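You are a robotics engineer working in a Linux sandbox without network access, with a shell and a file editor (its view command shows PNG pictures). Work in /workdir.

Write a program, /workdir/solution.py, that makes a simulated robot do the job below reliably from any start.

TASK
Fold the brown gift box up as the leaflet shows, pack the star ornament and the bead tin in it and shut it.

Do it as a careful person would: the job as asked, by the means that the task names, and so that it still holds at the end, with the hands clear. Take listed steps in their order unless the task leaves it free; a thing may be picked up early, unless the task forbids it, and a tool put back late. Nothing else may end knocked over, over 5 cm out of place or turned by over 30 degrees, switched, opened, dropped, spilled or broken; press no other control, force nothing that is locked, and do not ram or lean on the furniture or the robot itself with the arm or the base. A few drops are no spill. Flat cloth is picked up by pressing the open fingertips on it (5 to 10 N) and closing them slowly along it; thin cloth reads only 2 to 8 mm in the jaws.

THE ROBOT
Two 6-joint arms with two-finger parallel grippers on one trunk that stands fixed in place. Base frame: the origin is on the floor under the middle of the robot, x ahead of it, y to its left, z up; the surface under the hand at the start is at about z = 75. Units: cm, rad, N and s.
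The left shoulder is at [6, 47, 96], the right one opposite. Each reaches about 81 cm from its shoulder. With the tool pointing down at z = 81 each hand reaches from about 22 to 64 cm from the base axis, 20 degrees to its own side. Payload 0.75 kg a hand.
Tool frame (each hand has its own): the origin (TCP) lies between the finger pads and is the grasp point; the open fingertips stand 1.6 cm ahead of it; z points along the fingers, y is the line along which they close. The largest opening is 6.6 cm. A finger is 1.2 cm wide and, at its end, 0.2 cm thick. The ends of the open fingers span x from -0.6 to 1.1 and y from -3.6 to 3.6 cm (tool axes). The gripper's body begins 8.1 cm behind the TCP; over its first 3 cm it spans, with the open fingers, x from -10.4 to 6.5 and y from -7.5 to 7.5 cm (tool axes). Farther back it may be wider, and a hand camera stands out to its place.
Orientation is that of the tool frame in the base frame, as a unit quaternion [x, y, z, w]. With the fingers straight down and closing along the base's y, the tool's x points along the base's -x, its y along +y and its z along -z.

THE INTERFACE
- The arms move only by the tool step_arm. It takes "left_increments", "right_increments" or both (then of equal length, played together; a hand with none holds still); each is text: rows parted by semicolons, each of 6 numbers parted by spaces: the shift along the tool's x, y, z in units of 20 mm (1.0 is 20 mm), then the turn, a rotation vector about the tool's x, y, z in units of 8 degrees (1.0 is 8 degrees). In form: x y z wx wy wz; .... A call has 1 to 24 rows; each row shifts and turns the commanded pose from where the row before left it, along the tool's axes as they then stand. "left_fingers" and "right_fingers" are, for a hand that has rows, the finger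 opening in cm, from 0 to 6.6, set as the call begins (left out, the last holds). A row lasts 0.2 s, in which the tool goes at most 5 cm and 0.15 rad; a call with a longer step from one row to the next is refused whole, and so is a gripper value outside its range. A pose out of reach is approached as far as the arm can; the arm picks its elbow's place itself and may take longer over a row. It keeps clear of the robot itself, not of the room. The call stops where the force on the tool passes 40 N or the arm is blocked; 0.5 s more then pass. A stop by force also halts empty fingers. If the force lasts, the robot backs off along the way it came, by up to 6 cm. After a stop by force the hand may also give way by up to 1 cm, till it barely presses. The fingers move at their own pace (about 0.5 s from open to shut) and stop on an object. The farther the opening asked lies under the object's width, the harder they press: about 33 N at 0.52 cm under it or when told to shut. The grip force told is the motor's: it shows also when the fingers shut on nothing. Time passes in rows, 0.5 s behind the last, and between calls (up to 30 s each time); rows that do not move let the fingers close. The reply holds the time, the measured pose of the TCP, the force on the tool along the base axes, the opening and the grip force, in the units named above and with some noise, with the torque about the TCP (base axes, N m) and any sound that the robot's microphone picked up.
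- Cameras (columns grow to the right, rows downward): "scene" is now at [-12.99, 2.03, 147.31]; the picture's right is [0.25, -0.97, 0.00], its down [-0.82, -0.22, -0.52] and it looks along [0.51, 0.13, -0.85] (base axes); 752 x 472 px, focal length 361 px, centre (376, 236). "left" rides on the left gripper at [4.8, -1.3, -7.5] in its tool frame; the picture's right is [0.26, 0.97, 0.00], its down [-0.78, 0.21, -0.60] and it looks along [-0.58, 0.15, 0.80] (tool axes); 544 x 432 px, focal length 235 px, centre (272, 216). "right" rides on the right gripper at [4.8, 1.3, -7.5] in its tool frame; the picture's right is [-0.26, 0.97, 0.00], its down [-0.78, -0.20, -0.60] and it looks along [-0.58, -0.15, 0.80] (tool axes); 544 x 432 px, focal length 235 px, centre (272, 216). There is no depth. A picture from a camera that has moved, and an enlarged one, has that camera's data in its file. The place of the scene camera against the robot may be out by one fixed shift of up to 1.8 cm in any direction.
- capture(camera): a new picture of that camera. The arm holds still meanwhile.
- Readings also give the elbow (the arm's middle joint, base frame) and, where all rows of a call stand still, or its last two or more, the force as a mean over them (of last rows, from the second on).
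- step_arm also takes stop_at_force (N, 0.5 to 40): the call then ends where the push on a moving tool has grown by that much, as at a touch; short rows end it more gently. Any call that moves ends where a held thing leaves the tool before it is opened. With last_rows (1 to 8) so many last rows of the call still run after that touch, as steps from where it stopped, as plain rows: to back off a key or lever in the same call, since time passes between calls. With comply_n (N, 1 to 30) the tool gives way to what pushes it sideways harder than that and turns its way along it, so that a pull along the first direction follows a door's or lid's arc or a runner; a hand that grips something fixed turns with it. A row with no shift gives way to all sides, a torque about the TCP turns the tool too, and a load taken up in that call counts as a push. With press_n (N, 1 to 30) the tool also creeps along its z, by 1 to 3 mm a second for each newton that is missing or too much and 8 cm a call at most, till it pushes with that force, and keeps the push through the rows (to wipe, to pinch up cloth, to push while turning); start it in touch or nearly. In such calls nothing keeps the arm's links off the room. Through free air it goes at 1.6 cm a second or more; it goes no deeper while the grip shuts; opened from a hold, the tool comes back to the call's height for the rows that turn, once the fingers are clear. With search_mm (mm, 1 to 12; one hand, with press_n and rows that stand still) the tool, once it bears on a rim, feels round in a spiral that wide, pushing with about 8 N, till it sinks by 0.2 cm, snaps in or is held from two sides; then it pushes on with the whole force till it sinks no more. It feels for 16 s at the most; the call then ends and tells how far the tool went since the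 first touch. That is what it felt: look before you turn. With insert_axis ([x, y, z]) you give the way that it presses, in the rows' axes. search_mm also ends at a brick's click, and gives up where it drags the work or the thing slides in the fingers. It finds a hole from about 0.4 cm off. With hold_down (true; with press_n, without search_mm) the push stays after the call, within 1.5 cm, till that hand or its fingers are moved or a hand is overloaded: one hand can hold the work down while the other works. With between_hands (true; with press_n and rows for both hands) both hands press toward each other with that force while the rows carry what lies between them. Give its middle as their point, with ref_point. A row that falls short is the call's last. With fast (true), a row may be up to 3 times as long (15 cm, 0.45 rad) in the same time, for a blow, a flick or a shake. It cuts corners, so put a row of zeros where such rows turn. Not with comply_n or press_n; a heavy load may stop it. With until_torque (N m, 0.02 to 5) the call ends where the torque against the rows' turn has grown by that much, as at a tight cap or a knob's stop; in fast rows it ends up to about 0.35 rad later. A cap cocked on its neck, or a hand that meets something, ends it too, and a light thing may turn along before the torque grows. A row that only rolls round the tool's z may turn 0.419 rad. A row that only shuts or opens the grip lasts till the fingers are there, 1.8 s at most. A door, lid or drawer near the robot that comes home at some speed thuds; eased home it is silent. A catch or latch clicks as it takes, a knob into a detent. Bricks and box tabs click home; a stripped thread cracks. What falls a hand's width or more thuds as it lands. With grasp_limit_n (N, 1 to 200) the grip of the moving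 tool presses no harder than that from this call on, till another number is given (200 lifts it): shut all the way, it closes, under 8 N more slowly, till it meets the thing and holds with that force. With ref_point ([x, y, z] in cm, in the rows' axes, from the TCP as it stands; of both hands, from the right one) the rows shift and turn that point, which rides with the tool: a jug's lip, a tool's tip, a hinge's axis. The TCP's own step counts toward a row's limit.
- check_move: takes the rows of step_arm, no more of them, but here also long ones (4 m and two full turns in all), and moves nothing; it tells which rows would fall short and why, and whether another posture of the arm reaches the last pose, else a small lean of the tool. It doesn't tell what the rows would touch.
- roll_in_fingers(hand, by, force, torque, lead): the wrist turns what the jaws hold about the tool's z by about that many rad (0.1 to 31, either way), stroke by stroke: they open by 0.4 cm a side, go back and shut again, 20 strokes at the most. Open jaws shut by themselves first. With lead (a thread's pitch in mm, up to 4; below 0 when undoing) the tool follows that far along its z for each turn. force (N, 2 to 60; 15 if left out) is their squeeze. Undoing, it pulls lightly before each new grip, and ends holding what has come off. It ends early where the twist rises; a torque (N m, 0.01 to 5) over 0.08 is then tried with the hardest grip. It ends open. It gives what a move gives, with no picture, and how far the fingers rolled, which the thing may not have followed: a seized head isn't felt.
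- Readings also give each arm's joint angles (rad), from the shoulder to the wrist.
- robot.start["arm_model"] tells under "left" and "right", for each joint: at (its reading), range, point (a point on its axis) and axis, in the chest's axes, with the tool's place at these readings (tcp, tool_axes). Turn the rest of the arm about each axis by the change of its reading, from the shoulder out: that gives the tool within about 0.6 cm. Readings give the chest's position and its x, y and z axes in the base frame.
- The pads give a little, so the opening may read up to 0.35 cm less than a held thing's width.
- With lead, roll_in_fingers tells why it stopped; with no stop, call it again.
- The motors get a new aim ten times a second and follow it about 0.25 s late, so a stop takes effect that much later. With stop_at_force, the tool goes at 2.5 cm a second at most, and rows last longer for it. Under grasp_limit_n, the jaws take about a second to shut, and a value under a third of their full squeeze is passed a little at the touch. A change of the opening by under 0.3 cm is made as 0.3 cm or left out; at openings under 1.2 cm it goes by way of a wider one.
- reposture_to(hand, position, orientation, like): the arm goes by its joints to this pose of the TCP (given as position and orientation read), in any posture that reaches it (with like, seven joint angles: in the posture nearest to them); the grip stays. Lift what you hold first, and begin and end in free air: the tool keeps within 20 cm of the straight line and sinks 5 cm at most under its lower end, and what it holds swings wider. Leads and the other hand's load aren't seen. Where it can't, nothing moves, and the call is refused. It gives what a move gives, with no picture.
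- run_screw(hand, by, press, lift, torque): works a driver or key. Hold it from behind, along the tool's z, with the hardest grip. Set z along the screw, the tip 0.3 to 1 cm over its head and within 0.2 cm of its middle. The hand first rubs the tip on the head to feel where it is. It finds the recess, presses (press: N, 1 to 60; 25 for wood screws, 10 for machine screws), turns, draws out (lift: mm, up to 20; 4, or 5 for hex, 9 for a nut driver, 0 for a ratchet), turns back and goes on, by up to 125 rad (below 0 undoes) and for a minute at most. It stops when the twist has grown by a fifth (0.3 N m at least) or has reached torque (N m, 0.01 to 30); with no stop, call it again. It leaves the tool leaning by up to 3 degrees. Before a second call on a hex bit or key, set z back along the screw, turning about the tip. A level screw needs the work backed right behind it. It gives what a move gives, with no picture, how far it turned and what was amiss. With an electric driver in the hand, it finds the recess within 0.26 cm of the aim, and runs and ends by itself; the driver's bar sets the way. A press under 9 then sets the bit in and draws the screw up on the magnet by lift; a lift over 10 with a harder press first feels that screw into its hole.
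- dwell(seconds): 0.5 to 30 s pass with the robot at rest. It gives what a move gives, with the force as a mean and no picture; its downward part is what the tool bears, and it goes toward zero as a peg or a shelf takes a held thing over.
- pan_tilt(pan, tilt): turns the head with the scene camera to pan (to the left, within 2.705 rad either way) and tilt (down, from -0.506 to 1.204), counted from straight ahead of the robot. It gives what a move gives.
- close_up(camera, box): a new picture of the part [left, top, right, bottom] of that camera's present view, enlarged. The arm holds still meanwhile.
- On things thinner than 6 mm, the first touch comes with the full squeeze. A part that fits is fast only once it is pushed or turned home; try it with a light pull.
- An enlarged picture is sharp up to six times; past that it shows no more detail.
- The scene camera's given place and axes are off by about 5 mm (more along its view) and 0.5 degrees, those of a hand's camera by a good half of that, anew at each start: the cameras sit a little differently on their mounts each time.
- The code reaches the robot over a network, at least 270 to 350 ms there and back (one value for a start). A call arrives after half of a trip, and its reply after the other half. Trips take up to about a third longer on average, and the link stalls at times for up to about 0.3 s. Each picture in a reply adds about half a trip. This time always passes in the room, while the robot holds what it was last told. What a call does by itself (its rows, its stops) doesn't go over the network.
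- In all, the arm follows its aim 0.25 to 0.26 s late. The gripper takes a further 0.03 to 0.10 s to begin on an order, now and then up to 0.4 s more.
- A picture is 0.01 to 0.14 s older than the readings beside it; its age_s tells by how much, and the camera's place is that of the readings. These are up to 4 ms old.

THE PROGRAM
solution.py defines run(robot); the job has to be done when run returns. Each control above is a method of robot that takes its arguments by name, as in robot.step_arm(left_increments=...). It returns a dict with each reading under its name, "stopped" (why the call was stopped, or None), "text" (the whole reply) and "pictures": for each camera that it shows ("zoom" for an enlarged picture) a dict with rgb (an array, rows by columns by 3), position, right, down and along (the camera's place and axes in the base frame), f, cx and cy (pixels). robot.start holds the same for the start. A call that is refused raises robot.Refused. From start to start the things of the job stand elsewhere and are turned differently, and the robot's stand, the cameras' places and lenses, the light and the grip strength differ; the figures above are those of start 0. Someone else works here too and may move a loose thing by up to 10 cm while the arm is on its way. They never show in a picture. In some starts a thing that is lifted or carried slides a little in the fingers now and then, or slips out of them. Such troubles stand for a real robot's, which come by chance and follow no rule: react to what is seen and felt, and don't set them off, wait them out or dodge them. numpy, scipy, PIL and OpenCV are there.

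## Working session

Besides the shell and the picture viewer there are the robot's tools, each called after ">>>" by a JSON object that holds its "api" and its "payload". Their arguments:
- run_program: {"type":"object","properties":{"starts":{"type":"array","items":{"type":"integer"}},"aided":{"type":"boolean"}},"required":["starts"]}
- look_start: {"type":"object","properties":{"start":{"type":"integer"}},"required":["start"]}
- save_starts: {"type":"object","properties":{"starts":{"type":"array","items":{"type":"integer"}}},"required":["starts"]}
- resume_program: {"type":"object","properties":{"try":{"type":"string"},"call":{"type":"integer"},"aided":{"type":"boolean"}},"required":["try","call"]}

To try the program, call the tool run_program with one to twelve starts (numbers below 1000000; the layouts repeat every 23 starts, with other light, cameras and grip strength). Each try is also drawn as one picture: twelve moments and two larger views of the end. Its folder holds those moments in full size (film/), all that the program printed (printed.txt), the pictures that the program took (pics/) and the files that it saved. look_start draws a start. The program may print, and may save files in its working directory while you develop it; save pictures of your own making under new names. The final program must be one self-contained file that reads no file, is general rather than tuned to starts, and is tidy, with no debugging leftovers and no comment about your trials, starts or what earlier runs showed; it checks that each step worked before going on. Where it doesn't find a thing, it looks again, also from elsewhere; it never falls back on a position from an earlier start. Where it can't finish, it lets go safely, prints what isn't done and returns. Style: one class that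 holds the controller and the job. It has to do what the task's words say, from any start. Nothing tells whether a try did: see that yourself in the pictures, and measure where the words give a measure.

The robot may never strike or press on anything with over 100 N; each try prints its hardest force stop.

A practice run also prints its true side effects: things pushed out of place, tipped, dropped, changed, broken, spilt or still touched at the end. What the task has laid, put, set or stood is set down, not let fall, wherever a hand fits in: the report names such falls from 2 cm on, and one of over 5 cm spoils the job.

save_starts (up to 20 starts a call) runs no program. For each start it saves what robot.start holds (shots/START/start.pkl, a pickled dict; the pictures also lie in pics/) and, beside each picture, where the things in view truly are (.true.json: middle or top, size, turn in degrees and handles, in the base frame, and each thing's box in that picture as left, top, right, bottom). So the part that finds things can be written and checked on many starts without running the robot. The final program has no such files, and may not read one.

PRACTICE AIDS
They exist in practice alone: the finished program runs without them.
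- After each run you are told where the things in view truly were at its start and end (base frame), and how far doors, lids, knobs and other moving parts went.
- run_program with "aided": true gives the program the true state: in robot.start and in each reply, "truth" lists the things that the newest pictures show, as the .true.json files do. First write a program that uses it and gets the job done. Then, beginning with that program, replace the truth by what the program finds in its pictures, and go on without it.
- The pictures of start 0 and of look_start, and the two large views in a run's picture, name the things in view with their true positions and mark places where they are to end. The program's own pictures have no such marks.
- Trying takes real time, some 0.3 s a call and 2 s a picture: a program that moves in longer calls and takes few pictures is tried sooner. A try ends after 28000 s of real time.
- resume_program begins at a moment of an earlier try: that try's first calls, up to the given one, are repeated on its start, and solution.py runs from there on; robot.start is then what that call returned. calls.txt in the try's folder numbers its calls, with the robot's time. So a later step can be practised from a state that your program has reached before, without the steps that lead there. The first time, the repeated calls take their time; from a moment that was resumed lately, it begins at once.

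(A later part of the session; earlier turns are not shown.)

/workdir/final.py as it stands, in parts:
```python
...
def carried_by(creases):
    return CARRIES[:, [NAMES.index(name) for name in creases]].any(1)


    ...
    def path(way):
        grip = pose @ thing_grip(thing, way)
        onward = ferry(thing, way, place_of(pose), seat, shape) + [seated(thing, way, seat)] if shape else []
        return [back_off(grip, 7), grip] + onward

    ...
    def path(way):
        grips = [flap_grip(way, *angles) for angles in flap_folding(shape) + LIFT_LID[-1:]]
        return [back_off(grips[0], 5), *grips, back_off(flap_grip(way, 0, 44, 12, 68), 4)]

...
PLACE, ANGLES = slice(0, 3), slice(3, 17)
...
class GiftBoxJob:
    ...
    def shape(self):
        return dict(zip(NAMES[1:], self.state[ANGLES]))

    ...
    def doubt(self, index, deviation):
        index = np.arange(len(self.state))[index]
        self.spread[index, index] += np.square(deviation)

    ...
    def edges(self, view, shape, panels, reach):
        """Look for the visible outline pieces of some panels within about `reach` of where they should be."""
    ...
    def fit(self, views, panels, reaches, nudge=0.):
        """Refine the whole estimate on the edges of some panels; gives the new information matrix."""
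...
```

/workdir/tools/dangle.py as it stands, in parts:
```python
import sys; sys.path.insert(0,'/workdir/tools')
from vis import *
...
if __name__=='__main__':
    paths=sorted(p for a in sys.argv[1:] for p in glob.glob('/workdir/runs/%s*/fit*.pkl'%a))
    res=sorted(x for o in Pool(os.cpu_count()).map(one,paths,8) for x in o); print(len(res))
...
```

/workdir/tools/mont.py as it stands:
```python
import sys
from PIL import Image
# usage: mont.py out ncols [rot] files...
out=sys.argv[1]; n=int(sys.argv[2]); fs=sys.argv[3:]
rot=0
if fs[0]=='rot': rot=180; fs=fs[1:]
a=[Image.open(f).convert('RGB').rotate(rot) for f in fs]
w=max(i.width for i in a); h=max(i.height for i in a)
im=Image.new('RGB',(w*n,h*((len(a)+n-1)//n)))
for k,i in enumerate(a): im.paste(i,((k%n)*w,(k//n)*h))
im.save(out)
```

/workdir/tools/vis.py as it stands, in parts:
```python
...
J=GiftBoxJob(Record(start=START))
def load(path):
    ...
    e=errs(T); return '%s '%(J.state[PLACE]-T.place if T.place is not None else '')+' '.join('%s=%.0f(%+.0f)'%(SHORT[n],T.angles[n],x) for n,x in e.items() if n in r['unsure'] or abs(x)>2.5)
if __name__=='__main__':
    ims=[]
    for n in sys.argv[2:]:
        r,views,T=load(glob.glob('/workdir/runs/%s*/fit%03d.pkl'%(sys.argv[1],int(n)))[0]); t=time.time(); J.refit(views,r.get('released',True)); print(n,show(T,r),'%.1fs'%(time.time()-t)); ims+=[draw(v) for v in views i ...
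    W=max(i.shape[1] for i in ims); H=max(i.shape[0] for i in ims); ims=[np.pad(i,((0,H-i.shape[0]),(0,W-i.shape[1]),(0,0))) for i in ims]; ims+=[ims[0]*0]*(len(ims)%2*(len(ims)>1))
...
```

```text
truly, at the start (base frame, cm): brown gift box middle [48.7, -2.9, 75.1], turned -167.0 degrees; star ornament middle [44.7, 24.5, 76.4], turned -78.0 degrees; brown gift box inside top [48.7, -3.1, 75.3], turned -167.0 degrees; bead tin middle [54.0, 24.9, 76.4], turned -88.0 degrees; folded yellow t-shirt middle [45.0, 41.5, 78.1], turned -89.0 degrees; brown gift box right side middle [38.7, -5.2, 75.1], turned to -0.0 degrees (shut 90.0, open 0.0); ornament board middle [49.5, 24.7, 75.3], turned -88.0 degrees; folded red t-shirt middle [46.0, 41.9, 76.0], turned -91.0 degrees; brown gift box right front ear middle [36.3, 5.2, 75.1], turned to -0.0 degrees (shut 90.0, open 0.0); brown gift box right back ear middle [41.2, -15.6, 75.1], turned to 0.0 degrees (shut 90.0, open 0.0); brown gift box inner wall middle [44.9, 13.1, 75.1], turned to 0.0 degrees (shut 90.0, open 0.0); brown gift box wall top middle [45.6, 10.4, 75.1], turned to -0.0 degrees (shut 90.0, open 0.0); brown gift box front wall middle [46.2, 7.5, 75.1], turned to -0.0 degrees (shut 90.0, open 0.0); brown gift box back wall middle [51.1, -13.4, 75.1], turned to -0.0 degrees (shut 90.0, open 0.0); brown gift box right lid wing middle [44.6, -25.7, 75.1], turned to 0.0 degrees (shut 90.0, open 0.0); brown gift box left front ear middle [56.2, 9.9, 75.1], turned to -0.0 degrees (shut 90.0, open 0.0)
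truly, at the end (base frame, cm): brown gift box middle [39.8, 6.3, 75.1], turned -171.0 degrees; star ornament middle [36.2, 5.5, 76.1], turned -40.0 degrees; brown gift box inside top [39.8, 6.2, 75.3], turned -171.0 degrees; bead tin middle [43.2, 6.9, 76.1], turned -79.0 degrees; paint dabber middle [44.0, -39.5, 78.9], turned 90.0 degrees; folded yellow t-shirt middle [45.0, 41.5, 78.1], turned -89.0 degrees; folded red t-shirt middle [46.0, 41.9, 76.0], turned -91.0 degrees; brown gift box wall top middle [38.6, 14.1, 80.2], turned to 92.7 degrees (shut 90.0, open 0.0); orange beaker middle [54.0, -41.0, 77.3], turned 90.0 degrees; brown gift box front wall middle [38.5, 14.4, 77.7], turned to 89.5 degrees (shut 90.0, open 0.0); brown gift box lid flap middle [41.6, -5.8, 95.1], turned to 69.6 degrees (shut 90.0, open 0.0); brown gift box inner wall middle [38.7, 13.7, 77.7], turned to 86.5 degrees (shut 90.0, open 0.0); brown gift box right lid wing middle [34.3, -5.6, 87.1], turned to 90.5 degrees (shut 90.0, open 0.0); ornament board middle [49.5, 24.8, 75.3], turned -88.0 degrees; brown gift box lid middle [41.7, -6.3, 86.5], turned to 32.7 degrees (shut 90.0, open 0.0)
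truly, parts that move: brown gift box right side turns from 90 (shut) to 0 (open) degrees: -0 at the start, -0 to 136.4 on the way, 89.9 at the end; brown gift box right front ear turns from 90 (shut) to 0 (open) degrees: -0 at the start, -2.4 to 148.3 on the way, 89.6 at the end; brown gift box right back ear turns from 90 (shut) to 0 (open) degrees: 0 at the start, -2.5 to 148.6 on the way, 87.2 at the end; brown gift box inner wall turns from 90 (shut) to 0 (open) degrees: 0 at the start, 0 to 139 on the way, 86.5 at the end; brown gift box wall top turns from 90 (shut) to 0 (open) degrees: -0 at the start, -0.1 to 95 on the way, 92.7 at the end; brown gift box front wall turns from 90 (shut) to 0 (open) degrees: -0 at the start, -3 to 90.7 on the way, 89.5 at the end; brown gift box back wall turns from 90 (shut) to 0 (open) degrees: -0 at the start, -2.4 to 90.5 on the way, 48 at the end; brown gift box right lid wing turns from 90 (shut) to 0 (open) degrees: 0 at the start, 0 to 152.3 on the way, 90.5 at the end
Trying to shut the lid: the box has come away with the finger.
Trying to shut the lid: the box has come away with the finger.
Trying to shut the lid: the box has come away with the finger.
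Trying to shut the lid: the box has come away with the finger.
Not done: shut the lid

start 237: the program ran to its end; ended at 1908 s after 832 calls; force stops 0; side effects: none; picture: runs/092_start237/film.png
truly, at the start (base frame, cm): brown gift box middle [46.9, 4.2, 75.1], turned 146.0 degrees; star ornament middle [32.1, 28.1, 76.4], turned -81.0 degrees; brown gift box inside top [46.8, 4.1, 75.3], turned 146.0 degrees; bead tin middle [41.4, 28.0, 76.4], turned -91.0 degrees; brown gift box right back ear middle [32.4, 1.1, 75.1], turned to 0.0 degrees (shut 90.0, open 0.0); brown gift box back wall middle [40.9, -4.7, 75.1], turned to -0.0 degrees (shut 90.0, open 0.0); brown gift box right lid wing middle [27.4, -8.2, 75.1], turned to 0.0 degrees (shut 90.0, open 0.0); brown gift box lid middle [35.1, -13.1, 75.1], turned to 0.0 degrees (shut 90.0, open 0.0); brown gift box right side middle [38.4, 9.9, 75.1], turned to -0.0 degrees (shut 90.0, open 0.0); brown gift box left back ear middle [49.3, -10.3, 75.1], turned to 0.0 degrees (shut 90.0, open 0.0); brown gift box left lid wing middle [42.5, -18.5, 75.1], turned to 0.0 degrees (shut 90.0, open 0.0); brown gift box lid flap middle [29.7, -21.2, 75.1], turned to 0.0 degrees (shut 90.0, open 0.0); brown gift box left side middle [55.3, -1.5, 75.1], turned to -0.0 degrees (shut 90.0, open 0.0); folded yellow t-shirt middle [40.0, 46.5, 78.1], turned -89.0 degrees; ornament board middle [36.9, 28.0, 75.3], turned -91.0 degrees; brown gift box right front ear middle [44.5, 18.8, 75.1], turned to -0.0 degrees (shut 90.0, open 0.0)
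truly, at the end (base frame, cm): brown gift box middle [41.3, 7.9, 75.1], turned -172.0 degrees; brown gift box inside top [41.4, 7.7, 75.3], turned -172.0 degrees; folded yellow t-shirt middle [40.0, 46.5, 78.1], turned -89.0 degrees; paint dabber middle [39.0, -34.5, 78.9], turned 90.0 degrees; folded red t-shirt middle [41.0, 46.9, 76.0], turned -91.0 degrees; ornament board middle [36.9, 28.0, 75.3], turned -91.0 degrees; orange beaker middle [49.0, -36.0, 77.3], turned 90.0 degrees; brown gift box wall top middle [40.3, 15.7, 80.2], turned to 90.9 degrees (shut 90.0, open 0.0); brown gift box front wall middle [40.2, 16.0, 77.7], turned to 89.4 degrees (shut 90.0, open 0.0); brown gift box inner wall middle [40.3, 15.3, 77.7], turned to 88.3 degrees (shut 90.0, open 0.0); brown gift box lid flap middle [40.4, 14.8, 77.9], turned to 86.5 degrees (shut 90.0, open 0.0); brown gift box right side middle [33.7, 6.8, 77.7], turned to 89.4 degrees (shut 90.0, open 0.0); brown gift box right lid wing middle [34.2, 6.5, 78.2], turned to 89.4 degrees (shut 90.0, open 0.0)
truly, parts that move: brown gift box right back ear turns from 90 (shut) to 0 (open) degrees: 0 at the start, -4.4 to 148.1 on the way, 89.4 at the end; brown gift box back wall turns from 90 (shut) to 0 (open) degrees: -0 at the start, -1.5 to 90.5 on the way, 87.6 at the end; brown gift box right lid wing turns from 90 (shut) to 0 (open) degrees: 0 at the start, 0 to 153.3 on the way, 89.4 at the end; brown gift box lid turns from 90 (shut) to 0 (open) degrees: 0 at the start, -0.8 to 93.2 on the way, 93.2 at the end; brown gift box right side turns from 90 (shut) to 0 (open) degrees: -0 at the start, -0 to 137.7 on the way, 89.4 at the end; brown gift box left back ear turns from 90 (shut) to 0 (open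) degrees: 0 at the start, -4.7 to 147.4 on the way, 89.4 at the end; brown gift box left lid wing turns from 90 (shut) to 0 (open) degrees: 0 at the start, 0 to 153.2 on the way, 89.3 at the end; brown gift box lid flap turns from 90 (shut) to 0 (open) degrees: 0 at the start, -31.4 to 116.8 on the way, 86.5 at the end
The box is folded, packed and shut.

start 238: the program ran to its end; ended at 1665 s after 767 calls; force stops 0; side effects: none; picture: runs/092_start238/film.png
truly, at the start (base frame, cm): brown gift box middle [48.7, -3.2, 75.1], turned 179.0 degrees; star ornament middle [36.1, 23.2, 76.4], turned -79.0 degrees; brown gift box inside top [48.7, -3.3, 75.3], turned 179.0 degrees; bead tin middle [45.3, 23.5, 76.4], turned -89.0 degrees; ornament board middle [40.9, 23.3, 75.3], turned -89.0 degrees; folded yellow t-shirt middle [40.0, 41.5, 78.1], turned -89.0 degrees; brown gift box right front ear middle [38.7, 7.8, 75.1], turned to -0.0 degrees (shut 90.0, open 0.0); brown gift box right side middle [38.5, -3.0, 75.1], turned to -0.0 degrees (shut 90.0, open 0.0); brown gift box inner wall middle [49.0, 13.3, 75.1], turned to 0.0 degrees (shut 90.0, open 0.0); folded red t-shirt middle [41.0, 41.9, 76.0], turned -91.0 degrees; brown gift box right back ear middle [38.2, -13.6, 75.1], turned to 0.0 degrees (shut 90.0, open 0.0); brown gift box wall top middle [49.0, 10.4, 75.1], turned to -0.0 degrees (shut 90.0, open 0.0); brown gift box front wall middle [48.9, 7.6, 75.1], turned to -0.0 degrees (shut 90.0, open 0.0); brown gift box back wall middle [48.4, -13.9, 75.1], turned to -0.0 degrees (shut 90.0, open 0.0); brown gift box right lid wing middle [39.0, -24.2, 75.1], turned to 0.0 degrees (shut 90.0, open 0.0); brown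 gift box left front ear middle [59.1, 7.4, 75.1], turned to -0.0 degrees (shut 90.0, open 0.0)
truly, at the end (base frame, cm): brown gift box middle [37.9, 2.8, 75.1], turned -163.0 degrees; brown gift box inside top [37.9, 2.7, 75.3], turned -163.0 degrees; folded yellow t-shirt middle [40.0, 41.5, 78.1], turned -89.0 degrees; paint dabber middle [39.0, -39.5, 78.9], turned 90.0 degrees; folded red t-shirt middle [41.0, 41.9, 76.0], turned -91.0 degrees; orange beaker middle [49.0, -41.0, 77.3], turned 90.0 degrees; ornament board middle [40.8, 23.3, 75.3], turned -89.0 degrees; brown gift box wall top middle [35.6, 10.4, 80.2], turned to 92.1 degrees (shut 90.0, open 0.0); brown gift box front wall middle [35.5, 10.7, 77.7], turned to 89.5 degrees (shut 90.0, open 0.0); brown gift box inner wall middle [35.7, 10.0, 77.7], turned to 87.1 degrees (shut 90.0, open 0.0); brown gift box right front ear middle [31.1, 9.0, 77.7], turned to 89.6 degrees (shut 90.0, open 0.0); brown gift box lid flap middle [35.9, 9.6, 77.5], turned to 84.9 degrees (shut 90.0, open 0.0)
truly, parts that move: brown gift box right front ear turns from 90 (shut) to 0 (open) degrees: -0 at the start, -4.2 to 147.4 on the way, 89.6 at the end; brown gift box right side turns from 90 (shut) to 0 (open) degrees: -0 at the start, -0 to 137.7 on the way, 90.8 at the end; brown gift box inner wall turns from 90 (shut) to 0 (open) degrees: 0 at the start, 0 to 137.3 on the way, 87.1 at the end; brown gift box right back ear turns from 90 (shut) to 0 (open) degrees: 0 at the start, -4.3 to 148.1 on the way, 89.5 at the end; brown gift box wall top turns from 90 (shut) to 0 (open) degrees: -0 at the start, -2.5 to 94.2 on the way, 92.1 at the end; brown gift box front wall turns from 90 (shut) to 0 (open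) degrees: -0 at the start, -0.9 to 90.7 on the way, 89.5 at the end; brown gift box back wall turns from 90 (shut) to 0 (open) degrees: -0 at the start, -2.2 to 90.5 on the way, 87.7 at the end; brown gift box right lid wing turns from 90 (shut) to 0 (open) degrees: 0 at the start, 0 to 153.4 on the way, 88.5 at the end
The box is folded, packed and shut.

start 239: the program ran to its end; ended at 1727 s after 769 calls; force stops 0; side effects: none; picture: runs/092_start239/film.png
truly, at the start (base frame, cm): brown gift box middle [42.7, -0.6, 75.1], turned 159.0 degrees; star ornament middle [37.4, 25.1, 76.4], turned -83.0 degrees; brown gift box inside top [42.7, -0.7, 75.3], turned 159.0 degrees; bead tin middle [46.7, 24.7, 76.4], turned -93.0 degrees; brown gift box right back ear middle [29.4, -6.8, 75.1], turned to 0.0 degrees (shut 90.0, open 0.0); brown gift box back wall middle [38.8, -10.6, 75.1], turned to -0.0 degrees (shut 90.0, open 0.0); brown gift box right side middle [33.2, 3.2, 75.1], turned to -0.0 degrees (shut 90.0, open 0.0); folded yellow t-shirt middle [40.0, 41.5, 78.1], turned -89.0 degrees; brown gift box right lid wing middle [26.5, -17.0, 75.1], turned to 0.0 degrees (shut 90.0, open 0.0); folded red t-shirt middle [41.0, 41.9, 76.0], turned -91.0 degrees; brown gift box lid middle [35.1, -20.1, 75.1], turned to 0.0 degrees (shut 90.0, open 0.0); brown gift box left back ear middle [48.3, -14.2, 75.1], turned to 0.0 degrees (shut 90.0, open 0.0); brown gift box left side middle [52.3, -4.3, 75.1], turned to -0.0 degrees (shut 90.0, open 0.0); brown gift box right front ear middle [37.2, 13.2, 75.1], turned to -0.0 degrees (shut 90.0, open 0.0); brown gift box front wall middle [46.7, 9.4, 75.1], turned to -0.0 degrees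 (shut 90.0, open 0.0); brown gift box left lid wing middle [43.5, -23.7, 75.1], turned to 0.0 degrees (shut 90.0, open 0.0)
truly, at the end (base frame, cm): brown gift box middle [37.0, 2.6, 75.1], turned -165.0 degrees; brown gift box inside top [37.0, 2.4, 75.3], turned -165.0 degrees; folded yellow t-shirt middle [40.0, 41.5, 78.1], turned -89.0 degrees; paint dabber middle [39.0, -39.5, 78.9], turned 90.0 degrees; folded red t-shirt middle [41.0, 41.9, 76.0], turned -91.0 degrees; orange beaker middle [49.0, -41.0, 77.3], turned 90.0 degrees; ornament board middle [42.2, 24.9, 75.3], turned -93.0 degrees; brown gift box wall top middle [34.9, 10.1, 80.3], turned to 90.1 degrees (shut 90.0, open 0.0); brown gift box front wall middle [34.8, 10.5, 77.7], turned to 89.4 degrees (shut 90.0, open 0.0); brown gift box right front ear middle [30.4, 8.9, 77.7], turned to 89.6 degrees (shut 90.0, open 0.0); brown gift box inner wall middle [35.0, 9.8, 77.7], turned to 89.1 degrees (shut 90.0, open 0.0); brown gift box lid flap middle [35.1, 9.3, 78.1], turned to 86.9 degrees (shut 90.0, open 0.0)
truly, parts that move: brown gift box right back ear turns from 90 (shut) to 0 (open) degrees: 0 at the start, -3.9 to 147.7 on the way, 89.5 at the end; brown gift box back wall turns from 90 (shut) to 0 (open) degrees: -0 at the start, -1.4 to 90.5 on the way, 87.5 at the end; brown gift box right side turns from 90 (shut) to 0 (open) degrees: -0 at the start, -0 to 137.4 on the way, 90.9 at the end; brown gift box right lid wing turns from 90 (shut) to 0 (open) degrees: 0 at the start, 0 to 153.3 on the way, 90 at the end; brown gift box lid turns from 90 (shut) to 0 (open) degrees: 0 at the start, -0.7 to 92.8 on the way, 92.8 at the end; brown gift box left back ear turns from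 90 (shut) to 0 (open) degrees: 0 at the start, -2.5 to 147.7 on the way, 89.4 at the end; brown gift box left side turns from 90 (shut) to 0 (open) degrees: -0 at the start, -0 to 136.4 on the way, 89.3 at the end; brown gift box right front ear turns from 90 (shut) to 0 (open) degrees: -0 at the start, -3.7 to 147.9 on the way, 89.6 at the end
The box is folded, packed and shut.

start 240: the program ran to its end; ended at 1706 s after 773 calls; force stops 0; side effects: none; picture: runs/092_start240/film.png
truly, at the start (base frame, cm): brown gift box middle [46.0, -7.4, 75.1], turned -166.0 degrees; star ornament middle [45.4, 19.4, 76.4], turned -78.0 degrees; brown gift box inside top [46.1, -7.6, 75.3], turned -166.0 degrees; bead tin middle [54.7, 19.8, 76.4], turned -88.0 degrees; brown gift box right side middle [36.1, -9.9, 75.1], turned to -0.0 degrees (shut 90.0, open 0.0); brown gift box right back ear middle [38.7, -20.2, 75.1], turned to 0.0 degrees (shut 90.0, open 0.0); brown gift box right front ear middle [33.6, 0.6, 75.1], turned to -0.0 degrees (shut 90.0, open 0.0); brown gift box inner wall middle [42.1, 8.6, 75.1], turned to 0.0 degrees (shut 90.0, open 0.0); brown gift box back wall middle [48.6, -17.8, 75.1], turned to -0.0 degrees (shut 90.0, open 0.0); brown gift box front wall middle [43.5, 3.0, 75.1], turned to -0.0 degrees (shut 90.0, open 0.0); brown gift box wall top middle [42.8, 5.8, 75.1], turned to -0.0 degrees (shut 90.0, open 0.0); brown gift box right lid wing middle [42.3, -30.2, 75.1], turned to 0.0 degrees (shut 90.0, open 0.0); ornament board middle [50.2, 19.6, 75.3], turned -88.0 degrees; folded yellow t-shirt middle [40.0, 36.5, 78.1], turned -89.0 degrees; brown gift box left side middle [56.0, -4.9, 75.1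], turned to -0.0 degrees (shut 90.0, open 0.0); brown gift box lid middle [51.1, -27.7, 75.1], turned to 0.0 degrees (shut 90.0, open 0.0)
truly, at the end (base frame, cm): brown gift box middle [38.8, -1.0, 75.1], turned -166.0 degrees; brown gift box inside top [38.8, -1.2, 75.3], turned -166.0 degrees; folded yellow t-shirt middle [40.0, 36.5, 78.1], turned -89.0 degrees; paint dabber middle [39.0, -44.5, 78.9], turned 90.0 degrees; folded red t-shirt middle [41.0, 37.0, 76.0], turned -91.0 degrees; orange beaker middle [49.0, -46.0, 77.3], turned 90.0 degrees; brown gift box right back ear middle [36.0, -9.8, 77.7], turned to 89.5 degrees (shut 90.0, open 0.0); ornament board middle [50.1, 19.6, 75.3], turned -88.0 degrees; brown gift box wall top middle [36.8, 6.6, 80.3], turned to 90.4 degrees (shut 90.0, open 0.0)
truly, parts that move: brown gift box right side turns from 90 (shut) to 0 (open) degrees: -0 at the start, -0 to 138.4 on the way, 90.4 at the end; brown gift box right back ear turns from 90 (shut) to 0 (open) degrees: 0 at the start, -5.4 to 147.2 on the way, 89.5 at the end; brown gift box right front ear turns from 90 (shut) to 0 (open) degrees: -0 at the start, -5.3 to 145.2 on the way, 89.6 at the end; brown gift box inner wall turns from 90 (shut) to 0 (open) degrees: 0 at the start, -1.3 to 131.5 on the way, 88.8 at the end; brown gift box back wall turns from 90 (shut) to 0 (open) degrees: -0 at the start, -1.5 to 90.5 on the way, 87.5 at the end; brown gift box front wall turns from 90 (shut) to 0 (open) degrees: -0 at the start, -0.3 to 90.6 on the way, 89.4 at the end; brown gift box wall top turns from 90 (shut) to 0 (open) degrees: -0 at the start, -0.1 to 94 on the way, 90.4 at the end; brown gift box right lid wing turns from 90 (shut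) to 0 (open) degrees: 0 at the start, 0 to 154.6 on the way, 91.4 at the end
Trying to shut the lid: the box has come away with the finger.
The box is folded, packed and shut.

start 241: the program ran to its end; ended at 2275 s after 1050 calls; force stops 0; side effects: none; picture: runs/092_start241/film.png
truly, at the start (base frame, cm): brown gift box middle [44.2, -23.8, 75.1], turned -158.0 degrees; star ornament middle [44.8, 4.0, 76.4], turned -87.0 degrees; brown gift box inside top [44.2, -23.9, 75.3], turned -158.0 degrees; bead tin middle [54.0, 2.8, 76.4], turned -97.0 degrees; folded yellow t-shirt middle [40.0, 21.5, 78.1], turned -89.0 degrees; brown gift box right front ear middle [30.7, -17.7, 75.1], turned to -0.0 degrees (shut 90.0, open 0.0); brown gift box right side middle [34.7, -27.6, 75.1], turned to -0.0 degrees (shut 90.0, open 0.0); brown gift box front wall middle [40.1, -13.8, 75.1], turned to -0.0 degrees (shut 90.0, open 0.0); ornament board middle [49.6, 3.4, 75.3], turned -97.0 degrees; brown gift box inner wall middle [38.0, -8.5, 75.1], turned to 0.0 degrees (shut 90.0, open 0.0); folded red t-shirt middle [41.0, 21.9, 76.0], turned -91.0 degrees; brown gift box wall top middle [39.0, -11.2, 75.1], turned to -0.0 degrees (shut 90.0, open 0.0); brown gift box right back ear middle [38.8, -37.5, 75.1], turned to 0.0 degrees (shut 90.0, open 0.0); brown gift box left front ear middle [49.6, -10.0, 75.1], turned to -0.0 degrees (shut 90.0, open 0.0); brown gift box back wall middle [48.2, -33.7, 75.1], turned to -0.0 degrees (shut 90.0, open 0.0); brown gift box left side middle [53.6, -19.9, 75.1], turned to -0.0 degrees (shut 90.0, open 0.0)
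truly, at the end (base frame, cm): brown gift box middle [34.7, -11.4, 75.1], turned -165.0 degrees; brown gift box inside top [34.7, -11.6, 75.3], turned -165.0 degrees; paint dabber middle [39.0, -59.5, 78.9], turned 90.0 degrees; brown gift box right back ear middle [32.1, -20.3, 77.7], turned to 89.5 degrees (shut 90.0, open 0.0); folded yellow t-shirt middle [40.0, 21.5, 78.1], turned -89.0 degrees; brown gift box back wall middle [36.8, -19.4, 77.7], turned to 87.5 degrees (shut 90.0, open 0.0); folded red t-shirt middle [41.0, 21.9, 76.0], turned -91.0 degrees; brown gift box right lid wing middle [27.8, -13.7, 78.3], turned to 88.6 degrees (shut 90.0, open 0.0); brown gift box right side middle [27.3, -13.4, 77.7], turned to 90.2 degrees (shut 90.0, open 0.0); brown gift box lid middle [34.9, -12.1, 80.3], turned to 92.2 degrees (shut 90.0, open 0.0); orange beaker middle [49.0, -61.0, 77.3], turned 90.0 degrees; brown gift box left lid wing middle [41.7, -9.9, 78.3], turned to 89.7 degrees (shut 90.0, open 0.0)
truly, parts that move: brown gift box right front ear turns from 90 (shut) to 0 (open) degrees: -0 at the start, -4.3 to 148 on the way, 89.6 at the end; brown gift box right side turns from 90 (shut) to 0 (open) degrees: -0 at the start, -0 to 137.8 on the way, 90.2 at the end; brown gift box front wall turns from 90 (shut) to 0 (open) degrees: -0 at the start, -0.9 to 90.6 on the way, 89.4 at the end; brown gift box inner wall turns from 90 (shut) to 0 (open) degrees: 0 at the start, -1.1 to 128.6 on the way, 88.1 at the end; brown gift box wall top turns from 90 (shut) to 0 (open) degrees: -0 at the start, -0.1 to 92.5 on the way, 91.1 at the end; brown gift box right back ear turns from 90 (shut) to 0 (open) degrees: 0 at the start, -4.5 to 148.1 on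 the way, 89.5 at the end; brown gift box left front ear turns from 90 (shut) to 0 (open) degrees: -0 at the start, -2.5 to 144.9 on the way, 89.6 at the end; brown gift box back wall turns from 90 (shut) to 0 (open) degrees: -0 at the start, -1.9 to 90.5 on the way, 87.5 at the end
Trying to fold the front up and roll it in: the tabs have not clicked.
Trying to shut the lid: the box has come away with the finger.
Trying to shut the lid: the box has come away with the finger.
Trying to shut the lid: the box has come away with the finger.
The box is folded, packed and shut.
```

```bash
cd /workdir; cat > tools/lift.py <<'E'
import sys,os,re,glob
# pictures taken by the presser's lift_off: a capture that follows a long series of step_arm calls
for run in sys.argv[1:]:
    L=[l.split() for l in open('/workdir/runs/%s/calls.txt'%run) if l[0].isdigit()]
    k=0; out=[]
    for l in L:
        if l[3]=='step_arm': k+=1
        else:
            if l[3]=='capture' and k>=12 and int(l[0])>550: out+= [os.path.basename(p) for p in glob.glob('/workdir/runs/%s/pics/%s_*.png'%(run,l[0]))]
            if l[3]!='check_move': k=0
    print(run,*out)
E
python tools/lift.py 092_start232 092_start235 092_start236 092_start240 092_start241 092_start230; head -3 runs/092_start230/calls.txt; ls runs/092_start236/pics | tail -100 | grep png | tr '\n' ' '
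```

```text
092_start232 760_left.png 789_zoom.png 822_zoom.png 911_zoom.png 1003_zoom.png 1078_left.png
092_start235 740_zoom.png 774_left.png
092_start236
092_start240 626_scene.png 659_left.png
092_start241
092_start230
1 3.1 s step_arm
2 7.6 s step_arm
3 9.3 s pan_tilt
818_left.png 821_left.png 822_right.png 826_zoom.png 827_zoom.png 828_scene.png 831_left.png 832_zoom.png 841_left.png 844_zoom.png 846_left.png 847_zoom.png 856_right.png 869_left.png 870_right.png 875_zoom.png 876_scene.png 879_left.png 880_zoom.png 887_left.png 889_zoom.png 891_left.png 892_zoom.png 904_right.png 918_left.png 921_left.png 924_left.png 928_left.png 931_left.png 932_right.png 935_zoom.png 936_zoom.png 937_scene.png 939_left.png 940_zoom.png 947_left.png 950_zoom.png 952_left.png 953_zoom.png 962_right.png 974_left.png 975_right.png 978_zoom.png 979_scene.png 981_left.png 982_zoom.png 991_left.png 993_zoom.png 995_left.png 996_zoom.png 
```

```bash
cd /workdir/runs; for r in 232 235 236 240 241; do echo $r; ls 092_start$r/pics | grep png | sort -n | sed 's/_\(.\).*/\1/' | tail -85 | tr '\n' ' '; echo; done; cd 092_start236/pics; python ../../../tools/mont.py /workdir/m.png 3 818_left.png 821_left.png 918_left.png 921_left.png 924_left.png 928_left.png
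```

```text
232
798l 813l 814l 817z 818s 819z 821l 822z 823l 825l 842l 843l 845z 847l 848z 859r 876l 879l 882l 885l 888l 889r 892z 893z 894s 896l 897z 906l 908z 910l 911z 917r 929l 930r 935z 938l 939z 952r 966l 969l 972l 975l 978l 979r 983z 984z 985s 987l 988z 997l 1000z 1002l 1003z 1012r 1023l 1024r 1029z 1031l 1032z 1045r 1059l 1062l 1065l 1068l 1071l 1072r 1075z 1076z 1078l 1079z 1085r 1098l 1099r 1104z 1106l 1107z 1120r 1135l 1138l 1141l 1145l 1148l 1149r 1153z 1154z 
235
706r 720l 721r 725z 726s 727z 728s 730l 731z 738l 740z 742l 743z 744l 748l 765l 766l 768z 769s 770z 772l 773z 774l 779l 794l 795l 797z 799l 800z 812r 829l 832l 835l 838l 841l 842r 845z 846z 847s 849l 850z 859l 861z 863l 864z 872r 879l 880r 884z 885z 888l 889z 894l 896z 897z 898s 901l 902z 911l 913z 915l 916z 923l 925z 926z 928l 929z 938l 940z 941z 942s 944r 945z 954r 956z 958r 959z 968r 970z 972l 973z 983l 984z 988l 990z 
236
707l 710l 713l 716l 717r 720z 721z 722s 724l 725z 733l 736z 738l 739z 746r 759l 760r 765z 766s 768l 769z 778l 780z 782l 783z 795r 811l 815l 818l 821l 822r 826z 827z 828s 831l 832z 841l 844z 846l 847z 856r 869l 870r 875z 876s 879l 880z 887l 889z 891l 892z 904r 918l 921l 924l 928l 931l 932r 935z 936z 937s 939l 940z 947l 950z 952l 953z 962r 974l 975r 978z 979s 981l 982z 991l 993z 995l 996z 1011r 1025l 1028l 1031l 1032r 1036z 1037z 
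240
460l 461z 481l 482r 486z 487s 489l 490z 497r 507l 508r 513z 514s 516l 517z 526l 528z 530l 531z 538r 549l 550r 553z 555l 556z 567l 568z 577r 590l 591r 594z 596l 597z 606r 620l 621r 625z 626s 627z 629l 630z 631l 634l 650l 651l 653z 654s 655z 657l 658z 659l 664l 678l 679l 681z 683l 684z 695r 712l 715l 718l 721l 722r 725z 726z 727s 729l 730z 738l 740z 742l 743z 752r 766l 767r 772z 774l 775z 789r 804l 806l 807z 823l 824r 828z 
241
732z 733l 737l 754l 755l 758z 762l 763z 775r 789l 792l 795l 798l 801l 802r 806z 807z 808s 811r 812z 821r 823z 826l 827z 834r 848l 849r 854z 855s 857r 858z 866r 868z 871l 872z 883r 898l 901l 905l 908l 911l 912r 916z 917z 920l 921z 930r 942l 943r 949z 951l 952z 965r 979l 982l 985l 988l 991l 992r 996z 997s 1000r 1001z 1010r 1012z 1015l 1016z 1022r 1034l 1035r 1039z 1040s 1042r 1043z 1052r 1054z 1057l 1058z 1070r 1084l 1087l 1088z 1104l 1105r 1109z 
```

View /workdir/m.png

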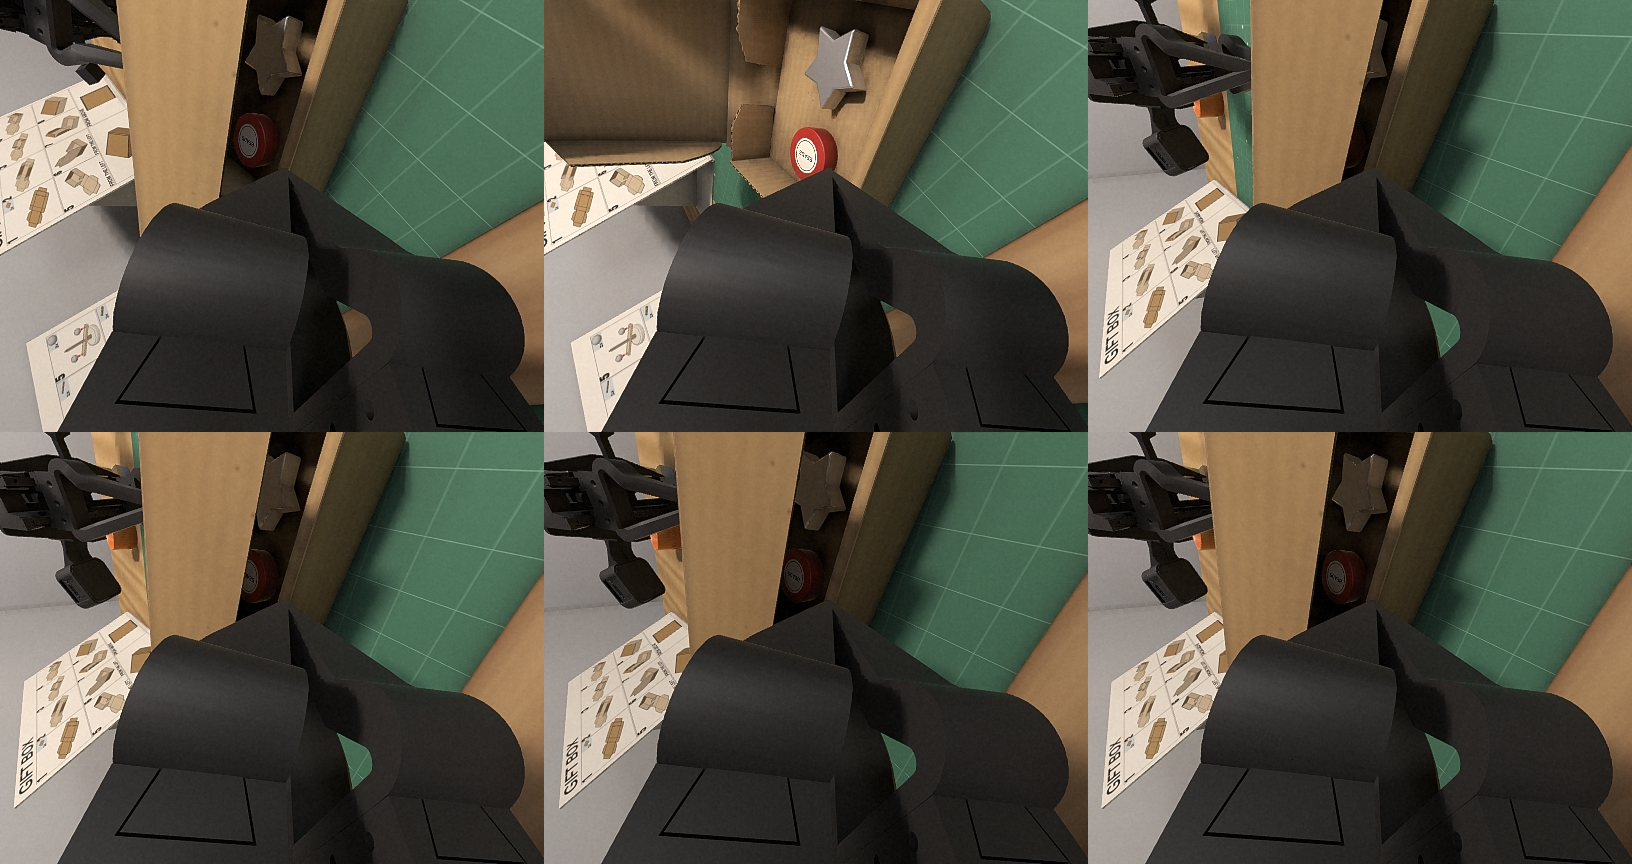

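```bash
cd /workdir; cat > tools/dangle2.py <<'E'
import sys; sys.path.insert(0,'/workdir/tools')
from vis import *
from multiprocessing import Pool
def one(path):
    cv2.setNumThreads(1)
    r=pickle.load(open(path,'rb'))
    if not r['released'] or r['step']!='shut' or not r['engaged']: return []
    out=[]
    for k,c in enumerate(v['camera'] for v in r['views']):
        r,views,T=load(path); v=views[k]; panels=~carried_by(['back'])
        def ratio():
            f=J.edges(v,J.shape(),panels,.12); n=(f.size*f.open).sum(); return (f.size*f.open*f.strength).sum()/max(1,n),n
        a=ratio(); J.doubt(PLACE,(1,1,3)); J.fit([v],panels,(1.2,.8,.5,.3,.2,.14)); b=ratio()
        out+=[b[0],a[0],b[1]]
    return [(*out,path[14:])]
if __name__=='__main__':
    paths=sorted(p for a in sys.argv[1:] for p in glob.glob('/workdir/runs/%s*/fit*.pkl'%a))
    res=sorted((x for o in Pool(os.cpu_count()).map(one,paths,8) for x in o),key=lambda x:x[3]); print(len(res))
    for x in res[:16]: print('hand %.2f (%.2f before) of %.0f | scene %.2f (%.2f before) of %.0f'%x[:6],*x[6:])
E
python tools/dangle2.py 075 076 077 078 079 082 083 090
```

```text
37
hand 0.09 (0.06 before) of 36 | scene 0.08 (0.07 before) of 84 083_start131/fit088.pkl
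hand 0.31 (0.03 before) of 42 | scene 0.34 (0.05 before) of 94 079_start85/fit091.pkl
hand 0.68 (0.58 before) of 35 | scene 0.42 (0.57 before) of 118 082_start96/fit069.pkl
hand 0.66 (0.36 before) of 28 | scene 0.43 (0.46 before) of 106 077_start47/fit088.pkl
hand 0.68 (0.48 before) of 27 | scene 0.43 (0.60 before) of 121 077_start64/fit069.pkl
hand 0.60 (0.56 before) of 29 | scene 0.43 (0.52 before) of 123 083_start115/fit073.pkl
hand 0.53 (0.52 before) of 31 | scene 0.47 (0.58 before) of 103 083_start101/fit069.pkl
hand 0.62 (0.70 before) of 29 | scene 0.49 (0.55 before) of 77 082_start103/fit077.pkl
hand 0.37 (0.30 before) of 28 | scene 0.50 (0.61 before) of 84 083_start116/fit086.pkl
hand 0.70 (0.57 before) of 35 | scene 0.51 (0.48 before) of 87 082_start95/fit070.pkl
hand 0.68 (0.56 before) of 28 | scene 0.54 (0.46 before) of 84 077_start49/fit082.pkl
hand 0.50 (0.40 before) of 20 | scene 0.55 (0.57 before) of 116 083_start100/fit089.pkl
hand 0.43 (0.03 before) of 49 | scene 0.57 (0.12 before) of 71 079_start85/fit082.pkl
hand 0.71 (0.62 before) of 26 | scene 0.59 (0.62 before) of 87 082_start94/fit073.pkl
hand 0.76 (0.62 before) of 24 | scene 0.62 (0.62 before) of 82 090_start131/fit103.pkl
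hand 0.68 (0.46 before) of 33 | scene 0.65 (0.53 before) of 98 083_start129/fit082.pkl
```

```bash
cd /workdir/runs/092_start235/pics; python ../../../tools/mont.py /workdir/m.png 4 829_left.png 838_left.png 846_zoom.png 861_zoom.png 872_right.png 879_left.png 880_right.png 885_zoom.png; python -c "
import cv2; i=cv2.imread('/workdir/m.png'); print(i.shape); cv2.imwrite('/workdir/m.png',cv2.resize(i,None,fx=1500/i.shape[1],fy=1500/i.shape[1],interpolation=cv2.INTER_AREA))"
```

```text
(944, 3008, 3)
```

View /workdir/m.png

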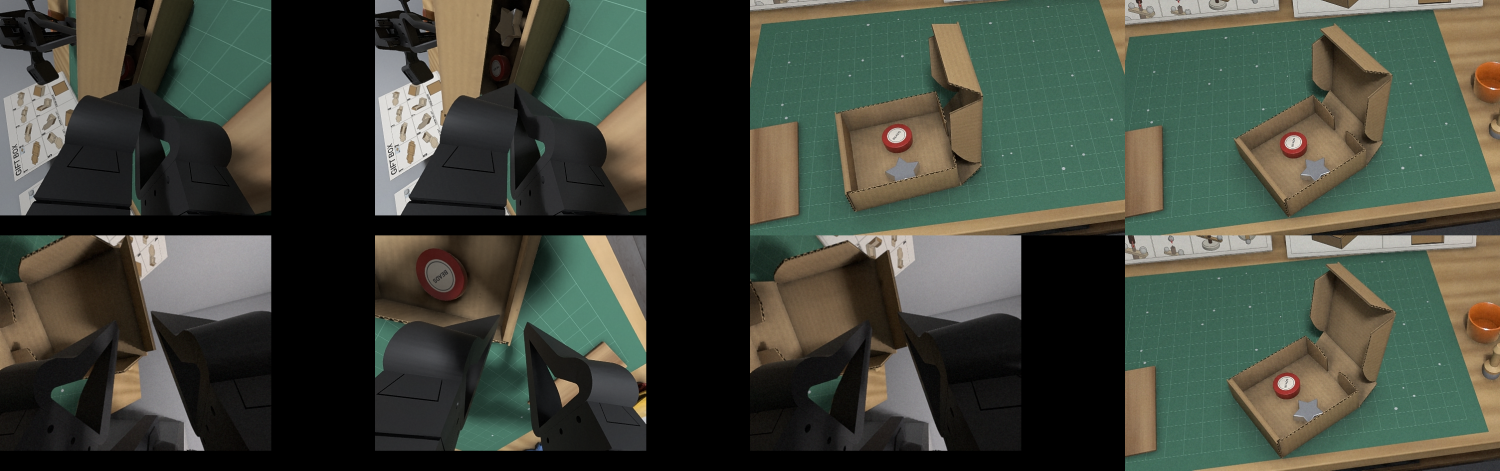

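```bash
cd /workdir/runs/092_start235/pics; python ../../../tools/mont.py /workdir/m.png 4 888_left.png 889_zoom.png 894_left.png 897_zoom.png 901_left.png 913_zoom.png 915_left.png 926_zoom.png 928_left.png 941_zoom.png 956_zoom.png 990_zoom.png; python -c "
import cv2; i=cv2.imread('/workdir/m.png'); print(i.shape); cv2.imwrite('/workdir/m.png',cv2.resize(i,None,fx=1600/i.shape[1],fy=1600/i.shape[1],interpolation=cv2.INTER_AREA))"
```

```text
(1416, 3008, 3)
```

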